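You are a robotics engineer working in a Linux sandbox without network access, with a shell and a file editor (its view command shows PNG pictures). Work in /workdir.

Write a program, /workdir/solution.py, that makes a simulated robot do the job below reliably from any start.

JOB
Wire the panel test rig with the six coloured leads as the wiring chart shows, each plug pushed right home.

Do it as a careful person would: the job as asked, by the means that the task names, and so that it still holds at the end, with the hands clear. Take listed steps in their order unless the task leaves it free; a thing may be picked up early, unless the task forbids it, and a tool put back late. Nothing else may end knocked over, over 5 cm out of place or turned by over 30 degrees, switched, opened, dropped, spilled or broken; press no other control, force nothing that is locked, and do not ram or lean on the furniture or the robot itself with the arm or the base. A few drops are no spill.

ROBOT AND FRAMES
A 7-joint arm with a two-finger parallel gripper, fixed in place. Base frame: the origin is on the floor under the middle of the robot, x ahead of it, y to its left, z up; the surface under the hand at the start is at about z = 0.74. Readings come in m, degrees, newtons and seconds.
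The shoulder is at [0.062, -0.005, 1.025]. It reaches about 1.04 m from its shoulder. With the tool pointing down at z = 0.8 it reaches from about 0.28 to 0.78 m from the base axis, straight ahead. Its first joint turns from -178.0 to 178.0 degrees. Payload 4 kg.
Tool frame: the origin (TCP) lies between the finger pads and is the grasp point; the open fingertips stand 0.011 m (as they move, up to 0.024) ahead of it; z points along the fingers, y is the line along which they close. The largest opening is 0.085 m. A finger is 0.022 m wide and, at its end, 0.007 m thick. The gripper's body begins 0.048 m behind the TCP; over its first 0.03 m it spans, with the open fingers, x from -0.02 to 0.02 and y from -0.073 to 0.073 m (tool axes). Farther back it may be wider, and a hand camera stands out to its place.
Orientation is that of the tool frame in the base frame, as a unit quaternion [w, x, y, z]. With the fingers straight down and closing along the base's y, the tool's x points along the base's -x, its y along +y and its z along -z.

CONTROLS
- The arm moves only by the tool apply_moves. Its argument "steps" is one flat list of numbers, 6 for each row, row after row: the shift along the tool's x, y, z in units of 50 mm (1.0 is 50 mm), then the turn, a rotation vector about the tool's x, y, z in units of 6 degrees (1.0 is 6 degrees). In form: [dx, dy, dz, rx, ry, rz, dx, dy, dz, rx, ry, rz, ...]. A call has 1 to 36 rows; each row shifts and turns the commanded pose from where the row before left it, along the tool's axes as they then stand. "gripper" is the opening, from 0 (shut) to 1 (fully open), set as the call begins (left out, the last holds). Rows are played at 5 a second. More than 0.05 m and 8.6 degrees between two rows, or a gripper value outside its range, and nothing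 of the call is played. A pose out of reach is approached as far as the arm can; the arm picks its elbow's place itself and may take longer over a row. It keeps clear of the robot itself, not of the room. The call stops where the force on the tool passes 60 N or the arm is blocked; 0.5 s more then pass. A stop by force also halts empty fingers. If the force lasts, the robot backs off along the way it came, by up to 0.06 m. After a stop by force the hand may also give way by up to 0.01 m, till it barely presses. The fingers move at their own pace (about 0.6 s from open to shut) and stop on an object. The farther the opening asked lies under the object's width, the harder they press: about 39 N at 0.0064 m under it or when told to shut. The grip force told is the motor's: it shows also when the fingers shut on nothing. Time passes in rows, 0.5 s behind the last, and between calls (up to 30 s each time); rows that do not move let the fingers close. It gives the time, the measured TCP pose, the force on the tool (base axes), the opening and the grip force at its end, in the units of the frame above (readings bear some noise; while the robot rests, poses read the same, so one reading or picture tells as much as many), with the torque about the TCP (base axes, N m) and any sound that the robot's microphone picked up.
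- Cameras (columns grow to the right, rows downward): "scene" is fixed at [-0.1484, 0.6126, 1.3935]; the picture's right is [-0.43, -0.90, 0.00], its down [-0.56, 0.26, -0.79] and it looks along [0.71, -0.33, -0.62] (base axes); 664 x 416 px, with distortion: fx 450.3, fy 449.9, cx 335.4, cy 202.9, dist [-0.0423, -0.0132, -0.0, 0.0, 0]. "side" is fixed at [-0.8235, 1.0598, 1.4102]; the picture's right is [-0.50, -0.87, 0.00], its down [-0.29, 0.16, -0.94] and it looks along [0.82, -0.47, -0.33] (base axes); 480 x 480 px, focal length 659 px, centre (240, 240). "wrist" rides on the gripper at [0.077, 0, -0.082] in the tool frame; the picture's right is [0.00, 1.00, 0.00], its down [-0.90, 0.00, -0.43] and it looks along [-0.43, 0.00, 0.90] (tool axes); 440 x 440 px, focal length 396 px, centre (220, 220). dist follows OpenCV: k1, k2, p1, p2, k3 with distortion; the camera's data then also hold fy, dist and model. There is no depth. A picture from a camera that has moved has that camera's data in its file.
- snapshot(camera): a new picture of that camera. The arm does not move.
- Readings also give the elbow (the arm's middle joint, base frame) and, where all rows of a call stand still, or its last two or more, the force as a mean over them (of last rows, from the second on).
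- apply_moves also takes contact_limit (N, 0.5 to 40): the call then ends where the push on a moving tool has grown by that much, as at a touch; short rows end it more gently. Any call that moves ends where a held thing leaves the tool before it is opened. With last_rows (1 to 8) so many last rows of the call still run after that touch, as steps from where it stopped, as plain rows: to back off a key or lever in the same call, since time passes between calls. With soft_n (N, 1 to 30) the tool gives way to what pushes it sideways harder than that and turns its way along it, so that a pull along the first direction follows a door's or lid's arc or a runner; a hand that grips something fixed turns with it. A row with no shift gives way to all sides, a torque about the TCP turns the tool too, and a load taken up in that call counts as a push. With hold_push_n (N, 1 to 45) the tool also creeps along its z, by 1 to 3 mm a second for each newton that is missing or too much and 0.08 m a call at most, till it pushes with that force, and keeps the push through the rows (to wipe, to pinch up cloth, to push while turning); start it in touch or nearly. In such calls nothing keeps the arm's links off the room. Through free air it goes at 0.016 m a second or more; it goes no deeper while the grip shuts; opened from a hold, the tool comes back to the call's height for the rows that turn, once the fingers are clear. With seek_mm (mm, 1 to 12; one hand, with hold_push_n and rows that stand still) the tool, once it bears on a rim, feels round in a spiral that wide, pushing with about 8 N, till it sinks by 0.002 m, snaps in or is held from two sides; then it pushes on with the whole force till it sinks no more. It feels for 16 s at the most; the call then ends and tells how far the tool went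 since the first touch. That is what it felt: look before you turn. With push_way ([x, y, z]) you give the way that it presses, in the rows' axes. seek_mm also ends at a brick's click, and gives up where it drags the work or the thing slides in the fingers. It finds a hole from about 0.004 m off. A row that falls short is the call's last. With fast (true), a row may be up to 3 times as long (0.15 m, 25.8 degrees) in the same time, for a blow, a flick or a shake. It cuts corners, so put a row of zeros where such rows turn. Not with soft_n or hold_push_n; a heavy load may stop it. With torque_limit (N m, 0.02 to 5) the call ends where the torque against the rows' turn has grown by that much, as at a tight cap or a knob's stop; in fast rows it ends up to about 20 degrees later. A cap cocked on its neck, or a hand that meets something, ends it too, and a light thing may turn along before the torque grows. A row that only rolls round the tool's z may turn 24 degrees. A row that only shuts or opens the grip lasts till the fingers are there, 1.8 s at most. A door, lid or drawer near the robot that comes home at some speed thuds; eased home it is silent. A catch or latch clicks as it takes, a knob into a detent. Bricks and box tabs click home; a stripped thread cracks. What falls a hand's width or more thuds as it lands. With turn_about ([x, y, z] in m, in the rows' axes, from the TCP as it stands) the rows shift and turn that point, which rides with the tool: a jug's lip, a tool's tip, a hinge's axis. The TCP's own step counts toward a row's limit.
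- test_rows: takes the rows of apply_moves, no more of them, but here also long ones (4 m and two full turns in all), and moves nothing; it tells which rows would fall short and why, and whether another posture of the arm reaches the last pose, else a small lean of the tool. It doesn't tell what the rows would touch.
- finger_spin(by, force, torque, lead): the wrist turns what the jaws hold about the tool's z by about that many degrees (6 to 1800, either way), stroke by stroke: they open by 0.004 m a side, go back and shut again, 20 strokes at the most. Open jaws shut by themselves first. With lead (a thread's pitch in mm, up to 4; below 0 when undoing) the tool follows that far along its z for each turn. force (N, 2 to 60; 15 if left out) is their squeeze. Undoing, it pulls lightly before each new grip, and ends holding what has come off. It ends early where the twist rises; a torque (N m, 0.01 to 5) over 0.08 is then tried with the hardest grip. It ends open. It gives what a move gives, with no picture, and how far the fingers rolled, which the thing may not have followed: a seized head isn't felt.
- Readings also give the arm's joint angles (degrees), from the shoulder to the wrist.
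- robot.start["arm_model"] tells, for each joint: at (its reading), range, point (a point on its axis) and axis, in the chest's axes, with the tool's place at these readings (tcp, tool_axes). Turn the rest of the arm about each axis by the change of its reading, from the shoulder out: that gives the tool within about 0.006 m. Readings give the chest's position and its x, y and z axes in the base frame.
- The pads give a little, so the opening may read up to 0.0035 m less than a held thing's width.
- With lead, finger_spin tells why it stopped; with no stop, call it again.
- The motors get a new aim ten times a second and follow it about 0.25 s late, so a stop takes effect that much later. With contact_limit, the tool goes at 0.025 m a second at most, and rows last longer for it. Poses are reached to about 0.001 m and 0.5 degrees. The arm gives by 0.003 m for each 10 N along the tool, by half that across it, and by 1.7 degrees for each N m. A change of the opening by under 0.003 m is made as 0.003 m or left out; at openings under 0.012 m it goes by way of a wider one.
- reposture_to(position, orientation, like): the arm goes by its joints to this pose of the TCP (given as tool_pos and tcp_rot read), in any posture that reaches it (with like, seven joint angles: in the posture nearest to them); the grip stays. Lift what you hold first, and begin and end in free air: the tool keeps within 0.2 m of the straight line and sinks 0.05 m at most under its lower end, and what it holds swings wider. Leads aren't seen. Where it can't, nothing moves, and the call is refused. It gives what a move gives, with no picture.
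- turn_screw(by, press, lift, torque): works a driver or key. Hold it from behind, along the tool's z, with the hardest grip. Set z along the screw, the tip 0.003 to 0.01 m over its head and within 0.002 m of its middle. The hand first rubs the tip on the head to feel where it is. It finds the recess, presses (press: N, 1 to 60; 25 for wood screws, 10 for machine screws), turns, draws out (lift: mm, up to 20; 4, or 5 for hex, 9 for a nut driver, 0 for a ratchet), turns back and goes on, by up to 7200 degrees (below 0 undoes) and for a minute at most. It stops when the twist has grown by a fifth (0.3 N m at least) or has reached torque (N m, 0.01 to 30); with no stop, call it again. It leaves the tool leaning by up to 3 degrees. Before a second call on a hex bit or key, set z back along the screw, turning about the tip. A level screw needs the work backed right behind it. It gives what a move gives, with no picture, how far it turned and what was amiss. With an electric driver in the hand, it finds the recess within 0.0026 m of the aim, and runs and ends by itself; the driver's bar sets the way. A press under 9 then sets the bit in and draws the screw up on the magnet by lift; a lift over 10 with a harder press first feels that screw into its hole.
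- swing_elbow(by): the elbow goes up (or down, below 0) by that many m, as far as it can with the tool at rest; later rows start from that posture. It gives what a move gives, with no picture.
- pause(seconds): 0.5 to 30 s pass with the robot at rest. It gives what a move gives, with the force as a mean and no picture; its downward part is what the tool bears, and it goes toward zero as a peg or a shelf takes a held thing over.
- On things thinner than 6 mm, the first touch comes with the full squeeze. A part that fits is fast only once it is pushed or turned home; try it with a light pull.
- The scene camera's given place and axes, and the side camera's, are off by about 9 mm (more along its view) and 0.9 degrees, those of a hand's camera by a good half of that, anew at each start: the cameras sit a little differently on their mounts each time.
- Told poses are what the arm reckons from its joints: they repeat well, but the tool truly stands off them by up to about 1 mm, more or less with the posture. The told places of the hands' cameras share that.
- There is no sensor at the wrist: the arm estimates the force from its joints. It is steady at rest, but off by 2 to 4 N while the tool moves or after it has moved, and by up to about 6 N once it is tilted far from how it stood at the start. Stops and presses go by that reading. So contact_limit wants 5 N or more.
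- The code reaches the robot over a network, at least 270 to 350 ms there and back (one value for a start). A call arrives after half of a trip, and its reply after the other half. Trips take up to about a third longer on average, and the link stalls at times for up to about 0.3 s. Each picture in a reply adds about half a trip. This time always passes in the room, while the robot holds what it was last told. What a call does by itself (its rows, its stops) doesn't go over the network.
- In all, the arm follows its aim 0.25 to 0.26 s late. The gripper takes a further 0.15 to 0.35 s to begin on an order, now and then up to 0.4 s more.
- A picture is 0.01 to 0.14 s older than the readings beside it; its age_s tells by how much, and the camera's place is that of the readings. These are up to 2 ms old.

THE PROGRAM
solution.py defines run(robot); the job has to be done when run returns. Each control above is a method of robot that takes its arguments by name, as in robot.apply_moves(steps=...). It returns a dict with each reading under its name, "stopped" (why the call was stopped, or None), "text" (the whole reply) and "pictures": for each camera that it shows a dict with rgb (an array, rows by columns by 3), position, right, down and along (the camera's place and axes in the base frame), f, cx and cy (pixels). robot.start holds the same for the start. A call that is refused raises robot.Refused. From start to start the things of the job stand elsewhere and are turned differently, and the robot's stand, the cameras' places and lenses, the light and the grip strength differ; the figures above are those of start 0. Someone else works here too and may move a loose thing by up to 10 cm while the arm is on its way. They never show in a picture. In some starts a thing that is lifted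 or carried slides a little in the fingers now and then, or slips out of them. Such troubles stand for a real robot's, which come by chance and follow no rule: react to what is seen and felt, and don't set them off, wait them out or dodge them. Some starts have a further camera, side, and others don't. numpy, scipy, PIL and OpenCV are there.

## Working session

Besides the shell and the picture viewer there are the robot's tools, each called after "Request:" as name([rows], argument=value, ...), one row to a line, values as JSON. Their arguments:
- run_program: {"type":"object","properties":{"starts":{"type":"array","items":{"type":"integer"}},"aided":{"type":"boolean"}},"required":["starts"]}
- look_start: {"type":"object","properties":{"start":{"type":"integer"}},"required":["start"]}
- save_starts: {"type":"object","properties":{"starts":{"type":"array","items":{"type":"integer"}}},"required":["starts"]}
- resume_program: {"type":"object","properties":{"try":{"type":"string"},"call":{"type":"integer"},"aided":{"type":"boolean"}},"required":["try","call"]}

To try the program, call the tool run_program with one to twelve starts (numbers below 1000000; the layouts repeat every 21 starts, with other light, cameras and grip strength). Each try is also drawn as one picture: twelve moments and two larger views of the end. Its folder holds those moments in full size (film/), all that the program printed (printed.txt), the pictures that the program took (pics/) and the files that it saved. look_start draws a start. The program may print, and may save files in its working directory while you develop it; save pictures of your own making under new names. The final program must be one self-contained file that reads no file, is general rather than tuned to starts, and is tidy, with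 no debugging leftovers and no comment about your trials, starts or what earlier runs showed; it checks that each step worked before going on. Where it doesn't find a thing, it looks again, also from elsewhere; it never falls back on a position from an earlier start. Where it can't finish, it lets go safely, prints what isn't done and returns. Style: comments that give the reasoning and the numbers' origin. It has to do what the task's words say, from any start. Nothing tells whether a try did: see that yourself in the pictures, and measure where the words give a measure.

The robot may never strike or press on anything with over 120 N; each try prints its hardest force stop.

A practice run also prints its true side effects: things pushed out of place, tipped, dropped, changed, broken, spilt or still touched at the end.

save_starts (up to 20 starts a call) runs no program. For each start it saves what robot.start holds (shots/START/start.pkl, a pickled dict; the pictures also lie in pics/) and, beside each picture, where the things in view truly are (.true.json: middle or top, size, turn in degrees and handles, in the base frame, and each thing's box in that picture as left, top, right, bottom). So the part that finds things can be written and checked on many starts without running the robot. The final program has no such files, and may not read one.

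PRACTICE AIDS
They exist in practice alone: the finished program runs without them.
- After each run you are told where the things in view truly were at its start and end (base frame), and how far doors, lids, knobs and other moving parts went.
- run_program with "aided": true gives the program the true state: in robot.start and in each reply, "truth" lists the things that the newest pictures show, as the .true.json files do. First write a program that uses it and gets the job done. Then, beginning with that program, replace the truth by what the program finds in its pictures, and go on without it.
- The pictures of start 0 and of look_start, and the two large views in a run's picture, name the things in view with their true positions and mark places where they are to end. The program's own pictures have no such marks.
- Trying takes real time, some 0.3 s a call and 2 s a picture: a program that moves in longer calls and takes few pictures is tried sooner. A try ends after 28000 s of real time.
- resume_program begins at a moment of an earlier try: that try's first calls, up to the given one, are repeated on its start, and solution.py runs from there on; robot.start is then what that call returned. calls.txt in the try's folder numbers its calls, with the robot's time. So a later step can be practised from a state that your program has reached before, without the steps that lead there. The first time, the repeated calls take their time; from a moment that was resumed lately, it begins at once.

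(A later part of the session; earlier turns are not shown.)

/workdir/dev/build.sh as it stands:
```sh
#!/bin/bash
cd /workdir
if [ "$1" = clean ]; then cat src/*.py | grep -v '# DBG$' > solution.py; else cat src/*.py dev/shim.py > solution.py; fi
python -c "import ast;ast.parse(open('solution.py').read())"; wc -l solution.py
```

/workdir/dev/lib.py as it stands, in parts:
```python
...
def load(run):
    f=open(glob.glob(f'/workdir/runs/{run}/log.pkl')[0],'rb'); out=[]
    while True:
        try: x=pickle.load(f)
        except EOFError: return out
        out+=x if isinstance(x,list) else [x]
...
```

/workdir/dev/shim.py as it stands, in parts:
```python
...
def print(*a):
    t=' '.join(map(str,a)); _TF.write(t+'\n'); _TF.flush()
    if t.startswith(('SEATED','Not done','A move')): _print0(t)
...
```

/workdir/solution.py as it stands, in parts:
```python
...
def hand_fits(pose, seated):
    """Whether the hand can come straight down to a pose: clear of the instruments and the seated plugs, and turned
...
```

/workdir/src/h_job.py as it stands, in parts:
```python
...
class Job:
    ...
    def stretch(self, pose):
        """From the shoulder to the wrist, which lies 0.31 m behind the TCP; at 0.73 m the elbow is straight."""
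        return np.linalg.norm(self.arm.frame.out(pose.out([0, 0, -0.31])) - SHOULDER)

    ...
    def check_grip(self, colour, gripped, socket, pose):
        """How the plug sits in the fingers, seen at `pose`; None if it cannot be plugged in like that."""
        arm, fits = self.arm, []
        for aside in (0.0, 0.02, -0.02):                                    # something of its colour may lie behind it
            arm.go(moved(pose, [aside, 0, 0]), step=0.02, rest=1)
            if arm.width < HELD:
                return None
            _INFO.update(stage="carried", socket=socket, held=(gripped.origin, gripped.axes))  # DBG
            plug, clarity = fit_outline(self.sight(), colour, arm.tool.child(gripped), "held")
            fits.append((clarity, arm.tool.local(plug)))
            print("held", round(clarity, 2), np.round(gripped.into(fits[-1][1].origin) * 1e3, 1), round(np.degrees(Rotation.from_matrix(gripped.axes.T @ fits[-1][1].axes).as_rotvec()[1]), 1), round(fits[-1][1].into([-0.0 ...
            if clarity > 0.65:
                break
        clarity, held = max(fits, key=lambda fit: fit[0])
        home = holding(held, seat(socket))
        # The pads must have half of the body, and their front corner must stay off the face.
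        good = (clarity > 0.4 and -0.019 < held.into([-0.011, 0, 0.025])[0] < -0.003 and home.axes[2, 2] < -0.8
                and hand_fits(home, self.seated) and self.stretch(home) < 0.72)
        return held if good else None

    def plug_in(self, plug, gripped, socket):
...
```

Request:
run_program(starts=[110,111,112,113,114,115,116,117,118,119], aided=false)

```text
start 110: the program ran to its end; ended at 1078 s after 576 calls; force stops 0; side effects: none; picture: runs/021_start110/film.png
truly, at the start (base frame, m): red test lead middle [0.362, 0.264, 0.743]; red plug middle [0.44, 0.364, 0.746], turned -53.0 degrees; red plug middle [0.48, 0.311, 0.746], turned -53.0 degrees; black test lead middle [0.296, 0.335, 0.743]; black plug middle [0.323, 0.459, 0.746], turned -27.0 degrees; black plug middle [0.381, 0.429, 0.746], turned -27.0 degrees; blue test lead middle [0.469, 0.119, 0.743]; blue plug middle [0.491, 0.244, 0.746], turned -25.0 degrees; blue plug middle [0.551, 0.216, 0.746], turned -28.0 degrees; yellow test lead middle [0.597, 0.029, 0.743]; yellow plug middle [0.688, 0.117, 0.746], turned -61.0 degrees; yellow plug middle [0.72, 0.059, 0.746], turned -61.0 degrees; white test lead middle [0.653, -0.105, 0.743]; white plug middle [0.724, 0.001, 0.746], turned -49.0 degrees; white plug middle [0.767, -0.049, 0.746], turned -49.0 degrees; green test lead middle [0.527, 0.116, 0.744]
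truly, at the end (base frame, m): red test lead middle [0.401, 0.333, 0.761]; red plug middle [0.431, 0.469, 0.782], turned -45.0 degrees; red plug middle [0.528, 0.372, 0.782], turned -45.0 degrees; black test lead middle [0.427, 0.306, 0.763]; black plug middle [0.462, 0.438, 0.782], turned -45.0 degrees; black plug middle [0.556, 0.344, 0.782], turned -45.0 degrees; blue test lead middle [0.593, 0.158, 0.762]; blue plug middle [0.584, 0.316, 0.782], turned -45.0 degrees; blue plug middle [0.752, 0.148, 0.782], turned -46.0 degrees; yellow test lead middle [0.61, 0.138, 0.767]; yellow plug middle [0.721, 0.179, 0.782], turned -45.0 degrees; yellow plug middle [0.613, 0.287, 0.782], turned 136.0 degrees; white test lead middle [0.678, 0.104, 0.773]; white plug middle [0.837, 0.063, 0.782], turned -45.0 degrees; white plug middle [0.641, 0.259, 0.782], turned -45.0 degrees; green test lead middle [0.648, 0.099, 0.76]

start 111: the program ran to its end; ended at 973 s after 534 calls; force stops 0; side effects: none; picture: runs/021_start111/film.png
truly, at the start (base frame, m): red test lead middle [0.399, 0.241, 0.743]; red plug middle [0.453, 0.356, 0.746], turned -40.0 degrees; red plug middle [0.504, 0.313, 0.746], turned -40.0 degrees; black test lead middle [0.244, 0.294, 0.743]; black plug middle [0.321, 0.395, 0.746], turned -53.0 degrees; black plug middle [0.361, 0.342, 0.746], turned -53.0 degrees; blue test lead middle [0.487, 0.151, 0.743]; blue plug middle [0.523, 0.272, 0.746], turned -31.0 degrees; blue plug middle [0.579, 0.238, 0.746], turned -31.0 degrees; yellow test lead middle [0.547, -0.013, 0.743]; yellow plug middle [0.621, 0.089, 0.746], turned -51.0 degrees; yellow plug middle [0.663, 0.038, 0.746], turned -51.0 degrees; white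 test lead middle [0.685, -0.052, 0.743]; white plug middle [0.751, 0.057, 0.746], turned -46.0 degrees; white plug middle [0.796, 0.009, 0.746], turned -46.0 degrees; green test lead middle [0.55, 0.098, 0.743]
truly, at the end (base frame, m): red test lead middle [0.406, 0.33, 0.762]; red plug middle [0.431, 0.469, 0.782], turned -45.0 degrees; red plug middle [0.528, 0.372, 0.782], turned -45.0 degrees; black test lead middle [0.419, 0.327, 0.781]; black plug middle [0.556, 0.344, 0.782], turned -45.0 degrees; black plug middle [0.462, 0.438, 0.782], turned -45.0 degrees; blue test lead middle [0.591, 0.159, 0.764]; blue plug middle [0.584, 0.316, 0.782], turned -45.0 degrees; blue plug middle [0.752, 0.148, 0.782], turned -45.0 degrees; yellow test lead middle [0.609, 0.156, 0.767]; yellow plug middle [0.721, 0.179, 0.782], turned -45.0 degrees; yellow plug middle [0.613, 0.287, 0.782], turned -45.0 degrees; white test lead middle [0.672, 0.091, 0.765]; white plug middle [0.641, 0.259, 0.782], turned -45.0 degrees; white plug middle [0.837, 0.063, 0.782], turned -45.0 degrees; green test lead middle [0.655, 0.09, 0.761]

start 112: the program ran to its end; ended at 951 s after 547 calls; force stops 0; side effects: none; picture: runs/021_start112/film.png
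truly, at the start (base frame, m): red test lead middle [0.213, 0.303, 0.744]; red plug middle [0.321, 0.366, 0.746], turned -71.0 degrees; red plug middle [0.34, 0.307, 0.746], turned -75.0 degrees; black test lead middle [0.161, 0.357, 0.744]; black plug middle [0.243, 0.454, 0.746], turned -55.0 degrees; black plug middle [0.281, 0.399, 0.746], turned -57.0 degrees; blue test lead middle [0.339, 0.204, 0.743]; blue plug middle [0.411, 0.308, 0.746], turned -50.0 degrees; blue plug middle [0.454, 0.258, 0.746], turned -50.0 degrees; yellow test lead middle [0.469, 0.043, 0.744]; yellow plug middle [0.566, 0.128, 0.746], turned -58.0 degrees; yellow plug middle [0.59, 0.068, 0.746], turned -63.0 degrees; white test lead middle [0.636, -0.065, 0.743]; white plug middle [0.686, 0.051, 0.746], turned -38.0 degrees; white plug middle [0.738, 0.01, 0.746], turned -38.0 degrees; green test lead middle [0.422, 0.1, 0.744]
truly, at the end (base frame, m): red test lead middle [0.292, 0.372, 0.76]; red plug middle [0.325, 0.504, 0.782], turned -45.0 degrees; red plug middle [0.422, 0.408, 0.782], turned -45.0 degrees; black test lead middle [0.338, 0.35, 0.766]; black plug middle [0.45, 0.379, 0.782], turned -45.0 degrees; black plug middle [0.356, 0.473, 0.782], turned -45.0 degrees; blue test lead middle [0.485, 0.194, 0.767]; blue plug middle [0.478, 0.351, 0.782], turned -45.0 degrees; blue plug middle [0.646, 0.184, 0.782], turned -45.0 degrees; yellow test lead middle [0.499, 0.192, 0.769]; yellow plug middle [0.615, 0.215, 0.782], turned -45.0 degrees; yellow plug middle [0.507, 0.323, 0.782], turned -45.0 degrees; white test lead middle [0.572, 0.136, 0.772]; white plug middle [0.731, 0.099, 0.782], turned -45.0 degrees; white plug middle [0.535, 0.295, 0.782], turned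 -45.0 degrees; green test lead middle [0.547, 0.15, 0.762]

start 113: the program ran to its end; ended at 1507 s after 811 calls; force stops 0; side effects: none; picture: runs/021_start113/film.png
truly, at the start (base frame, m): red test lead middle [0.304, 0.381, 0.743]; red plug middle [0.409, 0.458, 0.746], turned -64.0 degrees; red plug middle [0.426, 0.395, 0.746], turned -68.0 degrees; black test lead middle [0.287, 0.404, 0.745]; black plug middle [0.294, 0.53, 0.746], turned -23.0 degrees; black plug middle [0.381, 0.5, 0.746], turned -28.0 degrees; blue test lead middle [0.408, 0.269, 0.743]; blue plug middle [0.481, 0.372, 0.746], turned -51.0 degrees; blue plug middle [0.523, 0.321, 0.746], turned -51.0 degrees; yellow test lead middle [0.564, 0.146, 0.743]; yellow plug middle [0.644, 0.246, 0.746], turned -55.0 degrees; yellow plug middle [0.682, 0.191, 0.746], turned -55.0 degrees; white test lead middle [0.69, -0.035, 0.743]; white plug middle [0.712, 0.09, 0.746], turned -25.0 degrees; white plug middle [0.771, 0.062, 0.746], turned -25.0 degrees; green test lead middle [0.514, 0.214, 0.743]
truly, at the end (base frame, m): red test lead middle [0.359, 0.446, 0.761]; red plug middle [0.396, 0.575, 0.782], turned -45.0 degrees; red plug middle [0.493, 0.478, 0.782], turned -45.0 degrees; black test lead middle [0.409, 0.42, 0.765]; black plug middle [0.521, 0.45, 0.782], turned -45.0 degrees; black plug middle [0.427, 0.544, 0.782], turned -45.0 degrees; blue test lead middle [0.568, 0.257, 0.766]; blue plug middle [0.549, 0.422, 0.782], turned -45.0 degrees; blue plug middle [0.717, 0.254, 0.782], turned -45.0 degrees; yellow test lead middle [0.565, 0.267, 0.765]; yellow plug middle [0.685, 0.285, 0.782], turned -45.0 degrees; yellow plug middle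 [0.577, 0.393, 0.782], turned -44.0 degrees; white test lead middle [0.638, 0.207, 0.771]; white plug middle [0.801, 0.169, 0.782], turned -45.0 degrees; white plug middle [0.606, 0.365, 0.782], turned -43.0 degrees; green test lead middle [0.612, 0.212, 0.764]

start 114: the program ran to its end; ended at 856 s after 484 calls; force stops 0; side effects: none; picture: runs/021_start114/film.png
truly, at the start (base frame, m): red test lead middle [0.349, 0.29, 0.743]; red plug middle [0.373, 0.414, 0.746], turned -26.0 degrees; red plug middle [0.432, 0.385, 0.746], turned -26.0 degrees; black test lead middle [0.212, 0.384, 0.743]; black plug middle [0.28, 0.491, 0.746], turned -47.0 degrees; black plug middle [0.325, 0.442, 0.746], turned -47.0 degrees; blue test lead middle [0.423, 0.232, 0.743]; blue plug middle [0.459, 0.352, 0.746], turned -32.0 degrees; blue plug middle [0.515, 0.317, 0.746], turned -32.0 degrees; yellow test lead middle [0.397, 0.109, 0.743]; yellow plug middle [0.456, 0.221, 0.746], turned -43.0 degrees; yellow plug middle [0.505, 0.176, 0.746], turned -42.0 degrees; white test lead middle [0.66, -0.06, 0.743]; white plug middle [0.686, 0.064, 0.746], turned -27.0 degrees; white plug middle [0.745, 0.035, 0.746], turned -27.0 degrees; green test lead middle [0.473, 0.141, 0.743]
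truly, at the end (base frame, m): red test lead middle [0.337, 0.399, 0.762]; red plug middle [0.36, 0.54, 0.782], turned -45.0 degrees; red plug middle [0.457, 0.443, 0.782], turned -45.0 degrees; black test lead middle [0.349, 0.385, 0.763]; black plug middle [0.391, 0.509, 0.782], turned -45.0 degrees; black plug middle [0.485, 0.415, 0.782], turned -45.0 degrees; blue test lead middle [0.539, 0.246, 0.771]; blue plug middle [0.681, 0.219, 0.782], turned -45.0 degrees; blue plug middle [0.514, 0.386, 0.782], turned -45.0 degrees; yellow test lead middle [0.516, 0.22, 0.761]; yellow plug middle [0.542, 0.358, 0.782], turned -45.0 degrees; yellow plug middle [0.65, 0.25, 0.782], turned -45.0 degrees; white test lead middle [0.609, 0.173, 0.774]; white plug middle [0.766, 0.134, 0.782], turned -45.0 degrees; white plug middle [0.57, 0.33, 0.782], turned -45.0 degrees; green test lead middle [0.585, 0.158, 0.76]

start 115: the program ran to its end; ended at 980 s after 540 calls; force stops 0; side effects: none; picture: runs/021_start115/film.png
truly, at the start (base frame, m): red test lead middle [0.288, 0.37, 0.743]; red plug middle [0.361, 0.475, 0.746], turned -50.0 degrees; red plug middle [0.401, 0.423, 0.746], turned -47.0 degrees; black test lead middle [0.215, 0.33, 0.742]; black plug middle [0.258, 0.45, 0.746], turned -34.0 degrees; black plug middle [0.311, 0.411, 0.746], turned -38.0 degrees; blue test lead middle [0.418, 0.288, 0.743]; blue plug middle [0.455, 0.409, 0.746], turned -32.0 degrees; blue plug middle [0.511, 0.374, 0.746], turned -32.0 degrees; yellow test lead middle [0.402, 0.162, 0.742]; yellow plug middle [0.497, 0.247, 0.746], turned -65.0 degrees; yellow plug middle [0.524, 0.187, 0.747], turned -60.0 degrees; white test lead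 middle [0.627, 0.116, 0.743]; white plug middle [0.705, 0.215, 0.746], turned -53.0 degrees; white plug middle [0.745, 0.162, 0.746], turned -53.0 degrees; green test lead middle [0.49, 0.221, 0.743]
truly, at the end (base frame, m): red test lead middle [0.335, 0.49, 0.764]; red plug middle [0.457, 0.514, 0.782], turned -45.0 degrees; red plug middle [0.36, 0.611, 0.782], turned -45.0 degrees; black test lead middle [0.351, 0.455, 0.761]; black plug middle [0.391, 0.579, 0.782], turned -45.0 degrees; black plug middle [0.485, 0.485, 0.782], turned -45.0 degrees; blue test lead middle [0.53, 0.311, 0.77]; blue plug middle [0.681, 0.29, 0.782], turned -45.0 degrees; blue plug middle [0.514, 0.457, 0.782], turned -45.0 degrees; yellow test lead middle [0.529, 0.281, 0.766]; yellow plug middle [0.542, 0.429, 0.782], turned -45.0 degrees; yellow plug middle [0.65, 0.321, 0.782], turned -45.0 degrees; white test lead middle [0.596, 0.247, 0.779]; white plug middle [0.57, 0.401, 0.782], turned 135.0 degrees; white plug middle [0.766, 0.205, 0.782], turned -45.0 degrees; green test lead middle [0.585, 0.227, 0.76]

start 116: the program ran to its end; ended at 896 s after 495 calls; force stops 0; side effects: none; picture: runs/021_start116/film.png
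truly, at the start (base frame, m): red test lead middle [0.317, -0.011, 0.743]; red plug middle [0.444, -0.012, 0.746], turned -106.0 degrees; red plug middle [0.426, -0.076, 0.746], turned -106.0 degrees; black test lead middle [0.359, 0.14, 0.743]; black plug middle [0.484, 0.162, 0.746], turned -95.0 degrees; black plug middle [0.478, 0.096, 0.746], turned -95.0 degrees; blue test lead middle [0.345, -0.177, 0.743]; blue plug middle [0.463, -0.13, 0.746], turned -83.0 degrees; blue plug middle [0.471, -0.195, 0.746], turned -83.0 degrees; yellow test lead middle [0.352, -0.368, 0.743]; yellow plug middle [0.478, -0.35, 0.746], turned -97.0 degrees; yellow plug middle [0.47, -0.415, 0.746], turned -97.0 degrees; white test lead middle [0.333, -0.511, 0.743]; white plug middle [0.446, -0.453, 0.746], turned -78.0 degrees; white plug middle [0.46, -0.518, 0.746], turned -78.0 degrees; green test lead middle [0.307, -0.273, 0.743]
truly, at the end (base frame, m): red test lead middle [0.422, -0.009, 0.761]; red plug middle [0.536, 0.077, 0.782], turned -90.0 degrees; red plug middle [0.536, -0.06, 0.782], turned -90.0 degrees; black test lead middle [0.433, -0.017, 0.765]; black plug middle [0.536, -0.099, 0.782], turned -91.0 degrees; black plug middle [0.536, 0.033, 0.782], turned -90.0 degrees; blue test lead middle [0.431, -0.256, 0.762]; blue plug middle [0.537, -0.14, 0.782], turned -90.0 degrees; blue plug middle [0.537, -0.377, 0.782], turned -90.0 degrees; yellow test lead middle [0.441, -0.248, 0.76]; yellow plug middle [0.537, -0.333, 0.782], turned -90.0 degrees; yellow plug middle [0.537, -0.18, 0.782], turned -90.0 degrees; white test lead middle [0.45, -0.358, 0.771]; white plug middle [0.537, -0.497, 0.782], turned -90.0 degrees; white plug middle [0.537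, -0.22, 0.782], turned -90.0 degrees; green test lead middle [0.425, -0.353, 0.759]

start 117: the program ran to its end; ended at 923 s after 490 calls; force stops 0; side effects: none; picture: runs/021_start117/film.png
truly, at the start (base frame, m): red test lead middle [0.281, 0.357, 0.743]; red plug middle [0.336, 0.479, 0.746], turned -37.0 degrees; red plug middle [0.372, 0.43, 0.746], turned -34.0 degrees; black test lead middle [0.234, 0.451, 0.743]; black plug middle [0.264, 0.574, 0.746], turned -29.0 degrees; black plug middle [0.322, 0.543, 0.746], turned -29.0 degrees; blue test lead middle [0.355, 0.319, 0.744]; blue plug middle [0.43, 0.412, 0.746], turned -57.0 degrees; blue plug middle [0.478, 0.368, 0.746], turned -54.0 degrees; yellow test lead middle [0.584, 0.15, 0.743]; yellow plug middle [0.614, 0.267, 0.746], turned -42.0 degrees; yellow plug middle [0.677, 0.243, 0.746], turned -30.0 degrees; white test lead middle [0.597, 0.113, 0.744]; white plug middle [0.694, 0.194, 0.746], turned -65.0 degrees; white plug middle [0.722, 0.134, 0.746], turned -65.0 degrees; green test lead middle [0.417, 0.254, 0.743]
truly, at the end (base frame, m): red test lead middle [0.384, 0.465, 0.783]; red plug middle [0.457, 0.514, 0.782], turned -45.0 degrees; red plug middle [0.36, 0.611, 0.782], turned 136.0 degrees; black test lead middle [0.357, 0.447, 0.762]; black plug middle [0.391, 0.579, 0.782], turned -45.0 degrees; black plug middle [0.485, 0.485, 0.782], turned -45.0 degrees; blue test lead middle [0.525, 0.342, 0.799]; blue plug middle [0.681, 0.29, 0.782], turned -45.0 degrees; blue plug middle [0.514, 0.457, 0.782], turned -45.0 degrees; yellow test lead middle [0.542, 0.301, 0.764]; yellow plug middle [0.542, 0.429, 0.782], turned -45.0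 degrees; yellow plug middle [0.65, 0.321, 0.782], turned -46.0 degrees; white test lead middle [0.609, 0.246, 0.772]; white plug middle [0.766, 0.205, 0.782], turned -45.0 degrees; white plug middle [0.57, 0.4, 0.782], turned -44.0 degrees; green test lead middle [0.596, 0.233, 0.77]

start 118: the program ran to its end; ended at 1183 s after 657 calls; force stops 0; side effects: none; picture: runs/021_start118/film.png
truly, at the start (base frame, m): red test lead middle [0.344, 0.253, 0.743]; red plug middle [0.408, 0.362, 0.746], turned -45.0 degrees; red plug middle [0.454, 0.315, 0.746], turned -45.0 degrees; black test lead middle [0.207, 0.36, 0.743]; black plug middle [0.276, 0.466, 0.746], turned -48.0 degrees; black plug middle [0.32, 0.417, 0.746], turned -48.0 degrees; blue test lead middle [0.341, 0.2, 0.744]; blue plug middle [0.405, 0.31, 0.746], turned -45.0 degrees; blue plug middle [0.451, 0.263, 0.746], turned -45.0 degrees; yellow test lead middle [0.405, 0.072, 0.744]; yellow plug middle [0.473, 0.188, 0.746], turned -41.0 degrees; yellow plug middle [0.509, 0.13, 0.746], turned -44.0 degrees; white test lead middle [0.648, -0.048, 0.743]; white plug middle [0.686, 0.073, 0.746], turned -33.0 degrees; white plug middle [0.742, 0.037, 0.746], turned -33.0 degrees; green test lead middle [0.451, 0.135, 0.743]
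truly, at the end (base frame, m): red test lead middle [0.33, 0.357, 0.762]; red plug middle [0.325, 0.504, 0.782], turned -45.0 degrees; red plug middle [0.422, 0.408, 0.782], turned -45.0 degrees; black test lead middle [0.312, 0.355, 0.76]; black plug middle [0.356, 0.473, 0.782], turned -45.0 degrees; black plug middle [0.45, 0.379, 0.782], turned -45.0 degrees; blue test lead middle [0.477, 0.231, 0.767]; blue plug middle [0.478, 0.351, 0.782], turned -45.0 degrees; blue plug middle [0.646, 0.184, 0.782], turned -46.0 degrees; yellow test lead middle [0.478, 0.197, 0.765]; yellow plug middle [0.507, 0.323, 0.782], turned -45.0 degrees; yellow plug middle [0.615, 0.215, 0.782], turned -45.0 degrees; white test lead middle [0.575, 0.139, 0.773]; white plug middle [0.731, 0.099, 0.782], turned -45.0 degrees; white plug middle [0.535, 0.294, 0.782], turned -45.0 degrees; green test lead middle [0.551, 0.119, 0.76]

start 119: the program ran to its end; ended at 926 s after 506 calls; force stops 0; side effects: none; picture: runs/021_start119/film.png
truly, at the start (base frame, m): red test lead middle [0.366, -0.17, 0.743]; red plug middle [0.475, -0.106, 0.746], turned -75.0 degrees; red plug middle [0.493, -0.169, 0.746], turned -75.0 degrees; black test lead middle [0.332, -0.042, 0.743]; black plug middle [0.451, -0.001, 0.746], turned -86.0 degrees; black plug middle [0.456, -0.067, 0.746], turned -86.0 degrees; blue test lead middle [0.338, -0.303, 0.743]; blue plug middle [0.442, -0.23, 0.746], turned -70.0 degrees; blue plug middle [0.464, -0.292, 0.746], turned -70.0 degrees; yellow test lead middle [0.299, -0.472, 0.744]; yellow plug middle [0.424, -0.452, 0.746], turned -96.0 degrees; yellow plug middle [0.417, -0.518, 0.746], turned -97.0 degrees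; white test lead middle [0.369, -0.524, 0.743]; white plug middle [0.494, -0.502, 0.746], turned -95.0 degrees; white plug middle [0.488, -0.568, 0.746], turned -95.0 degrees; green test lead middle [0.374, -0.4, 0.743]
truly, at the end (base frame, m): red test lead middle [0.421, -0.108, 0.762]; red plug middle [0.536, -0.023, 0.782], turned -89.0 degrees; red plug middle [0.537, -0.16, 0.782], turned -90.0 degrees; black test lead middle [0.419, -0.125, 0.762]; black plug middle [0.537, -0.067, 0.782], turned -90.0 degrees; black plug middle [0.537, -0.2, 0.782], turned -90.0 degrees; blue test lead middle [0.431, -0.356, 0.764]; blue plug middle [0.537, -0.24, 0.782], turned -90.0 degrees; blue plug middle [0.537, -0.477, 0.782], turned -90.0 degrees; yellow test lead middle [0.426, -0.359, 0.775]; yellow plug middle [0.536, -0.433, 0.782], turned -90.0 degrees; yellow plug middle [0.537, -0.28, 0.782], turned -90.0 degrees; white test lead middle [0.44, -0.461, 0.763]; white plug middle [0.537, -0.32, 0.782], turned -90.0 degrees; white plug middle [0.537, -0.597, 0.782], turned -90.0 degrees; green test lead middle [0.425, -0.45, 0.761]
```

```bash
cd /workdir && md5sum solution.py && ls runs/021_start113 runs/021_start113/film && for i in 11{0..9}; do echo "$i printed: $(wc -c < runs/021_start$i/printed.txt) bytes; pics $(ls runs/021_start$i/pics/*.png | wc -l)"; done; head -5 runs/021_start113/calls.txt | cut -c1-250; cat runs/021_start113/printed.txt | cut -c1-300; ls runs/021_start113/pics | tail -4
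```

```text
1ca08975ff0a5a1e13ecfffe5f731b15  solution.py
runs/021_start113:
calls.txt
film
film.png
pics
printed.txt
solution.py

runs/021_start113/film:
00_0s.png
01_48s.png
02_86s.png
03_142s.png
04_235s.png
05_368s.png
06_505s.png
07_704s.png
08_866s.png
09_1071s.png
10_1259s.png
11_1507s.png
110 printed: 0 bytes; pics 194
111 printed: 0 bytes; pics 178
112 printed: 0 bytes; pics 172
113 printed: 0 bytes; pics 275
114 printed: 0 bytes; pics 163
115 printed: 0 bytes; pics 178
116 printed: 0 bytes; pics 162
117 printed: 0 bytes; pics 162
118 printed: 0 bytes; pics 237
119 printed: 0 bytes; pics 170
1 1.6 s apply_moves
2 4.5 s reposture_to
3 7.5 s reposture_to
4 10.3 s reposture_to
5 13.2 s reposture_to
871_wrist.json
871_wrist.png
873_wrist.json
873_wrist.png
```

View /workdir/runs/021_start113/film.png

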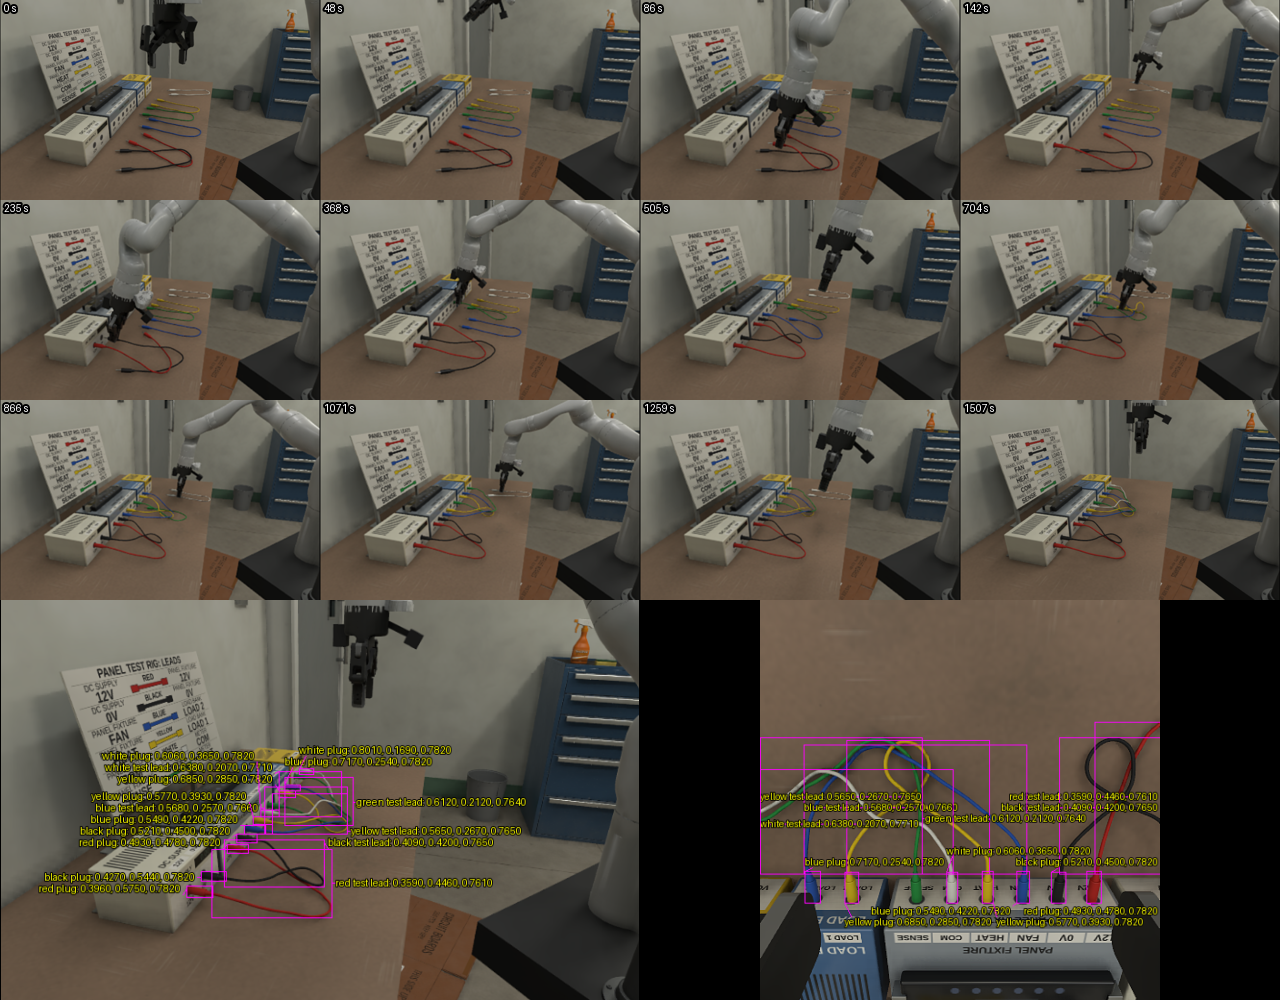

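```bash
cd /workdir && python - <<'E'
import numpy as np, glob, cv2
# true end positions as told by the run: red,red,black,black,blue,blue,yellow,yellow,white,white
T={110:(-45,[(.431,.469),(.528,.372),(.462,.438),(.556,.344),(.584,.316),(.752,.148),(.721,.179),(.613,.287),(.837,.063),(.641,.259)]),
111:(-45,[(.431,.469),(.528,.372),(.556,.344),(.462,.438),(.584,.316),(.752,.148),(.721,.179),(.613,.287),(.641,.259),(.837,.063)]),
112:(-45,[(.325,.504),(.422,.408),(.45,.379),(.356,.473),(.478,.351),(.646,.184),(.615,.215),(.507,.323),(.731,.099),(.535,.295)]),
113:(-45,[(.396,.575),(.493,.478),(.521,.45),(.427,.544),(.549,.422),(.717,.254),(.685,.285),(.577,.393),(.801,.169),(.606,.365)]),
114:(-45,[(.36,.54),(.457,.443),(.391,.509),(.485,.415),(.681,.219),(.514,.386),(.542,.358),(.65,.25),(.766,.134),(.57,.33)]),
115:(-45,[(.457,.514),(.36,.611),(.391,.579),(.485,.485),(.681,.29),(.514,.457),(.542,.429),(.65,.321),(.57,.401),(.766,.205)]),
116:(-90,[(.536,.077),(.536,-.06),(.536,-.099),(.536,.033),(.537,-.14),(.537,-.377),(.537,-.333),(.537,-.18),(.537,-.497),(.537,-.22)]),
117:(-45,[(.457,.514),(.36,.611),(.391,.579),(.485,.485),(.681,.29),(.514,.457),(.542,.429),(.65,.321),(.766,.205),(.57,.4)]),
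118:(-45,[(.325,.504),(.422,.408),(.356,.473),(.45,.379),(.478,.351),(.646,.184),(.507,.323),(.615,.215),(.731,.099),(.535,.294)]),
119:(-90,[(.536,-.023),(.537,-.16),(.537,-.067),(.537,-.2),(.537,-.24),(.537,-.477),(.536,-.433),(.537,-.28),(.537,-.32),(.537,-.597)])}
SX=np.array([0,44,137,177,217,257,297,337,410,454,530,574])
for s,(a,p) in T.items():
    a=np.radians(a); p=np.array(p)*1e3; x=p@[np.cos(a),np.sin(a)]; y=p@[-np.sin(a),np.cos(a)]; x-=x.min()
    k=np.abs(x[:,None]-SX).argmin(1)
    print(s,[sorted(map(int,k[i:i+2])) for i in range(0,10,2)],'off socket %.1f mm'%np.abs(x-SX[k]).max(),'depth spread %.1f mm'%np.ptp(y))
rows=[]
for half in (range(110,115),range(115,120)):
  for idx in (7,10):
    r=[]
    for s in half:
        f=sorted(glob.glob(f'runs/021_start{s}/pics/*_wrist.png'),key=lambda f:int(f.split('/')[-1].split('_')[0]))[-12:]
        im=cv2.imread(f[idx])[190:440,95:345].copy(); cv2.putText(im,f'{s} s{idx}',(3,16),0,0.55,(0,255,255),2); r.append(im)
    rows.append(np.hstack(r))
cv2.imwrite('v/green021.png',np.vstack(rows))
E
```

```text
110 [[0, 2], [1, 3], [4, 9], [5, 8], [6, 11]] off socket 0.6 mm depth spread 0.0 mm
111 [[0, 2], [1, 3], [4, 9], [5, 8], [6, 11]] off socket 0.6 mm depth spread 0.0 mm
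112 [[0, 2], [1, 3], [4, 9], [5, 8], [6, 11]] off socket 0.7 mm depth spread 0.7 mm
113 [[0, 2], [1, 3], [4, 9], [5, 8], [6, 11]] off socket 0.6 mm depth spread 0.7 mm
114 [[0, 2], [1, 3], [4, 9], [5, 8], [6, 11]] off socket 0.8 mm depth spread 0.0 mm
115 [[0, 2], [1, 3], [4, 9], [5, 8], [6, 11]] off socket 0.8 mm depth spread 0.7 mm
116 [[0, 2], [1, 3], [4, 9], [5, 8], [6, 11]] off socket 1.0 mm depth spread 1.0 mm
117 [[0, 2], [1, 3], [4, 9], [5, 8], [6, 11]] off socket 0.8 mm depth spread 0.7 mm
118 [[0, 2], [1, 3], [4, 9], [5, 8], [6, 11]] off socket 0.7 mm depth spread 0.7 mm
119 [[0, 2], [1, 3], [4, 9], [5, 8], [6, 11]] off socket 0.0 mm depth spread 1.0 mm
```

View /workdir/v/green021.png

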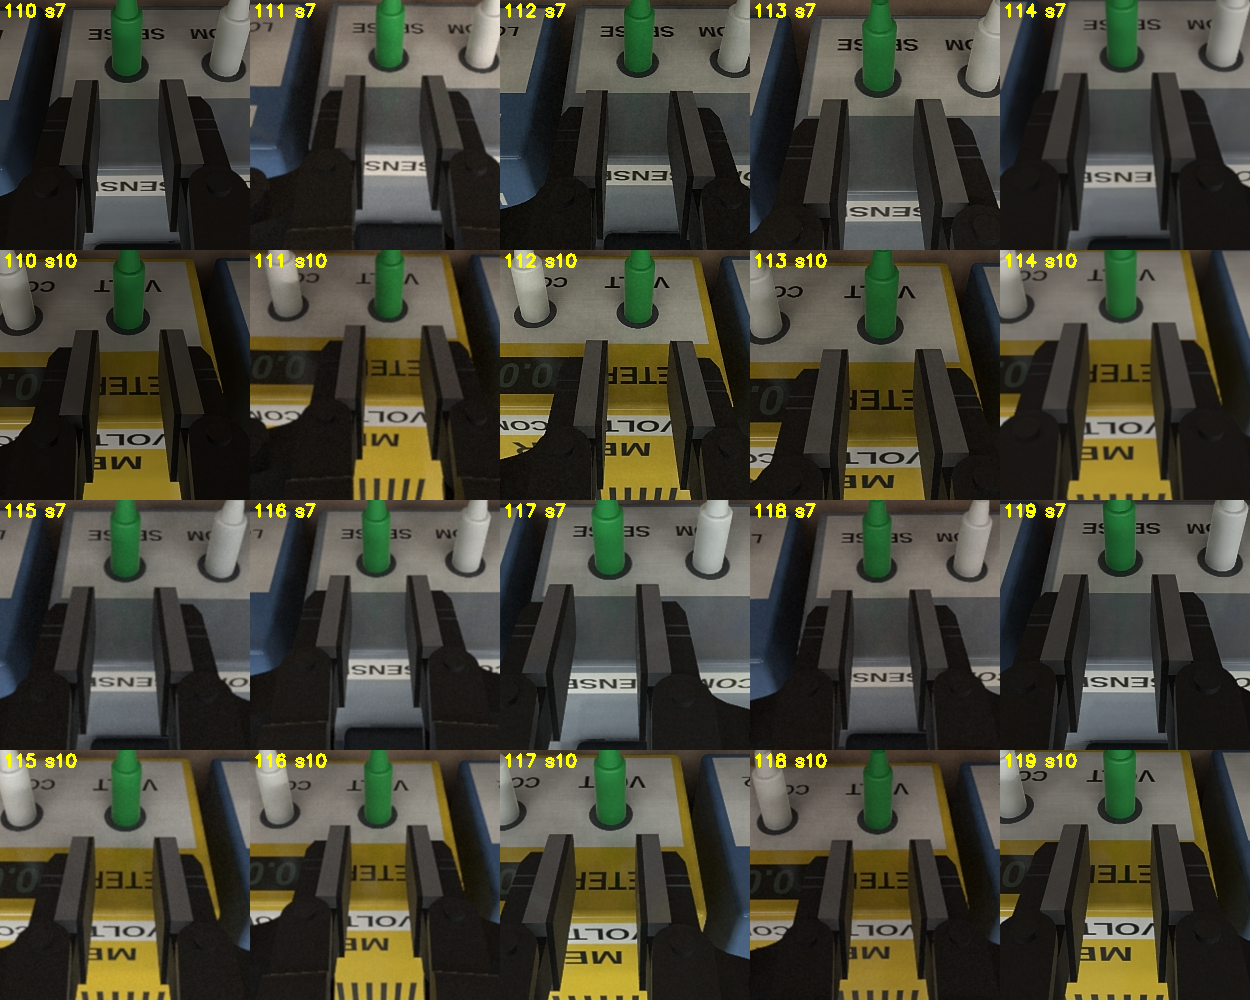

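```bash
cd /workdir && python - <<'E'
import glob,json,re,cv2,numpy as np
run='runs/021_start113'
calls=[l.split() for l in open(run+'/calls.txt')]
print(len(calls), calls[-3:])
fs=sorted(glob.glob(run+'/pics/*_wrist.png'),key=lambda f:int(f.split('/')[-1].split('_')[0]))
print(json.load(open(fs[100].replace('.png','.json'))).keys())
snaps=[float(c[1]) for c in calls if c[3].startswith('snapshot')]
print(len(snaps),len(fs))
fs=fs[-len(snaps):]
sel=[]
for f,t in zip(fs,snaps):
    j=json.load(open(f.replace('.png','.json')))
    if 780<t<1420 and j['position'][2]<0.98: sel.append((f,t,j['position']))
print(len(sel))
ims=[]
for f,t,p in sel[:48]:
    im=cv2.resize(cv2.imread(f),(200,200),interpolation=cv2.INTER_AREA); cv2.putText(im,f'{t:.0f} z{p[2]-.74:.2f}',(3,14),0,0.45,(0,255,255),1); ims.append(im)
while len(ims)%8: ims.append(np.zeros_like(ims[0]))
cv2.imwrite('v/s113.png',np.vstack([np.hstack(ims[i:i+8]) for i in range(0,len(ims),8)]))
E
```

```text
811 [['809', '1502.3', 's', 'snapshot'], ['810', '1503.5', 's', 'apply_moves'], ['811', '1506.4', 's', 'apply_moves']]
dict_keys(['position', 'right', 'down', 'along', 'f', 'cx', 'cy', 'age_s'])
272 273
35
```

View /workdir/v/s113.png

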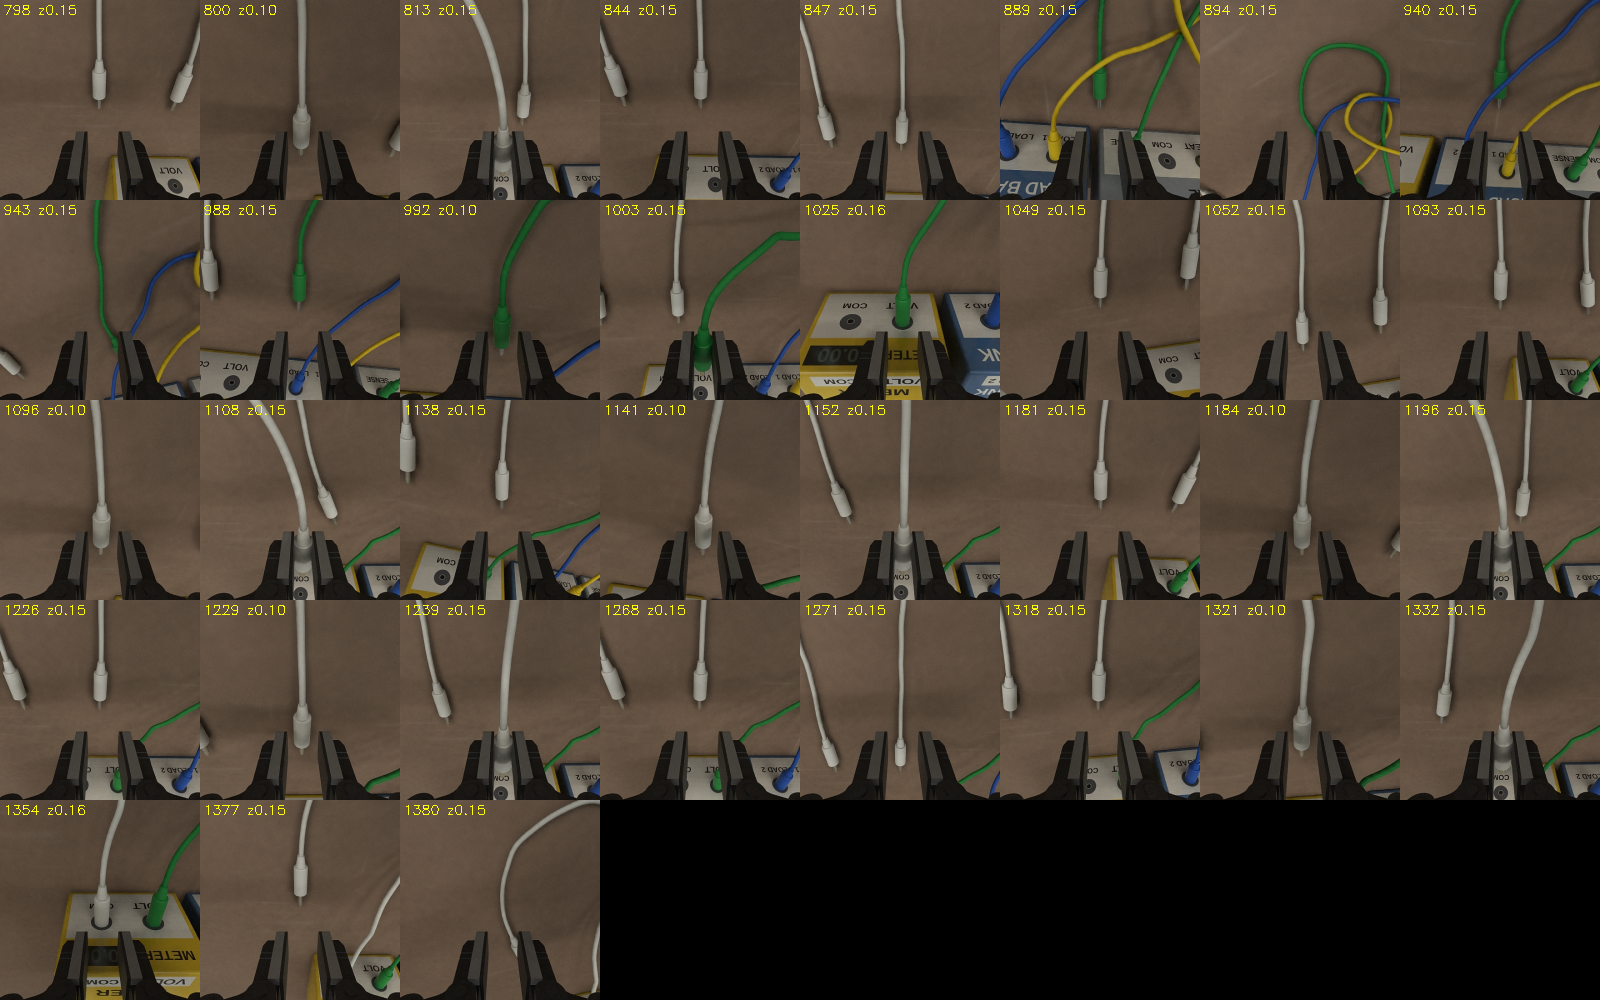

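```bash
cd /workdir && cp solution.py /workdir/dev/solution_clean_021.py && python - <<'E'
def sub(f,a,b):
    s=open(f).read(); assert s.count(a)==1,(f,a,s.count(a))
    open(f,'w').write(s.replace(a,b))
sub('src/h_job.py','''        return held if good else None
''','''        print("grip check", good, round(home.axes[2, 2], 3), hand_fits(home, self.seated), round(self.stretch(home), 4))  # DBG
        return held if good else None
''')
E
dev/build.sh; cat dev/sv.sh dev/cv.sh; cat dev/lib.py | head -60
```

```text
1472 solution.py
#!/bin/bash
# short view: only the moves that were not plain
for r in "$@"; do echo "## $r"; /workdir/dev/cv.sh $r | sed 's/close [01]\.[0-9]* [0-9.]* \[[^]]*\] [-0-9.]* | //g; s/clutter 0 True 0 | //; s/^inspect.*SEATED/SEATED/' | sed -E 's/^found [0-9]+ of [0-9]+ \[[^]]*\] \| === take ([a-z]+) \[[^]]*\] [-0-9]+ -> ([0-9]+) \| (held [^|]*\| )+depth [^|]*\| snap (16|20) \| gap [0-9]+ [-0-9.]+ [0-9.]+ \| $/OK:\1>\2/' | awk '/^OK:/{printf "%s ",substr($0,4); n=1; next} NF{if(n)print ""; n=0; print}'; done
#!/bin/bash
f=/workdir/runs/$1/trace.txt; [ -f $f ] || f=/workdir/runs/$1/printed.txt
grep -v '^   \[' $f | grep -v ^options | grep -v '^\.$' | awk '{printf "%s | ",$0}' | sed 's/found/\nfound/g; s/inspect/\ninspect/g' | sed 's/  */ /g'; echo
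import sys,pickle,glob,time; sys.path.insert(0,'/workdir/dev')
from show import mont
for _f in sorted(glob.glob('/workdir/src/*.py')): exec(compile(open(_f).read(),_f,'exec'))
np.set_printoptions(suppress=True,precision=4,linewidth=200)
def load(run):
    f=open(glob.glob(f'/workdir/runs/{run}/log.pkl')[0],'rb'); out=[]
    while True:
        try: x=pickle.load(f)
        except EOFError: return out
        out+=x if isinstance(x,list) else [x]
def V(e,ref=None):
    ref=ref or e
    return View(e['pic']).place(ref['mount'],Frame(*ref['frame']))
def bgr(x): return np.clip(x,0,255).astype(np.uint8)[:,:,::-1].copy()
def recal(log):
    views=[V(e,log[-1]) for e in log[:9]]; rig=Frame(*log[-1]['frame']); mount=log[-1]['mount']
    for _ in range(2): rig,mount,seen,mis=adjust(views,rig,mount)
    for e in log: e['frame']=(rig.origin,rig.axes); e['mount']=mount
    return views
PAL=dict(red=(255,0,0),blue=(0,80,255),yellow=(255,255,0),green=(0,255,0),white=(255,255,255),black=(255,0,255))
def tool(e): return Frame(*e['frame']).local(Frame(*e['told']))
def sight(e): return Sight(V(e),tool(e),e['width'],e['info'].get('seated',[]))
def vis(s):
    o=sum(s.shares[c][...,None]*np.array(PAL[c]) for c in PAL); o=o*(0.35+0.65*s.open[...,None]); return bgr(o)
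def crop(e,plug=None,box=(170,440,150,290),sc=1.5):
    v=V(e); im=bgr(v.rgb)[box[0]:box[1],box[2]:box[3]]; im=cv2.resize(im,None,fx=sc,fy=sc,interpolation=cv2.INTER_CUBIC)
    if plug is not None:
        for piece in PROFILE:
            o=(hull(v.project(plug.out(rings(piece))))-[box[2],box[0]]+0.5)*sc-0.5
            cv2.polylines(im,[np.round(o*16).astype(np.int32)],True,(255,255,0),1,cv2.LINE_AA,4)
    return im
def bvis(b,trace=True):
    o=sum(b.cords[c][...,None]*np.array(PAL[c]) for c in PAL)*0.7+b.unseen[...,None]*40; im=bgr(o)
    for p in b.plugs:
        paint_plug(im,map_cells,p.frame,0,PAL[p.colour][::-1])
        if trace:
            for q in map_cells(b.follow_cord(p))[:60:2]: cv2.circle(im,(int(q[0]),int(q[1])),1,(0,128,255),-1)
    return im[::-1][:,200:1040].copy()
def label_(im,t): cv2.putText(im,str(t),(3,14),0,0.5,(0,255,255),1); return im
def surveys(log):
    out=[];cur=[]
    for i,e in enumerate(log+[dict(stack=[])]):
        if 'survey' in e['stack'] and (not cur or e['info'].get('round')==log[cur[0]]['info'].get('round')): cur.append(i)
        else:
            if cur: out.append(cur)
            cur=[i] if 'survey' in e['stack'] else []
    return out
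def idx(log,name): return [i for i,e in enumerate(log) if name in e['stack']]
def img(e,t=''): return label_(bgr(V(e).rgb)[::-1,::-1].copy(),t)
```

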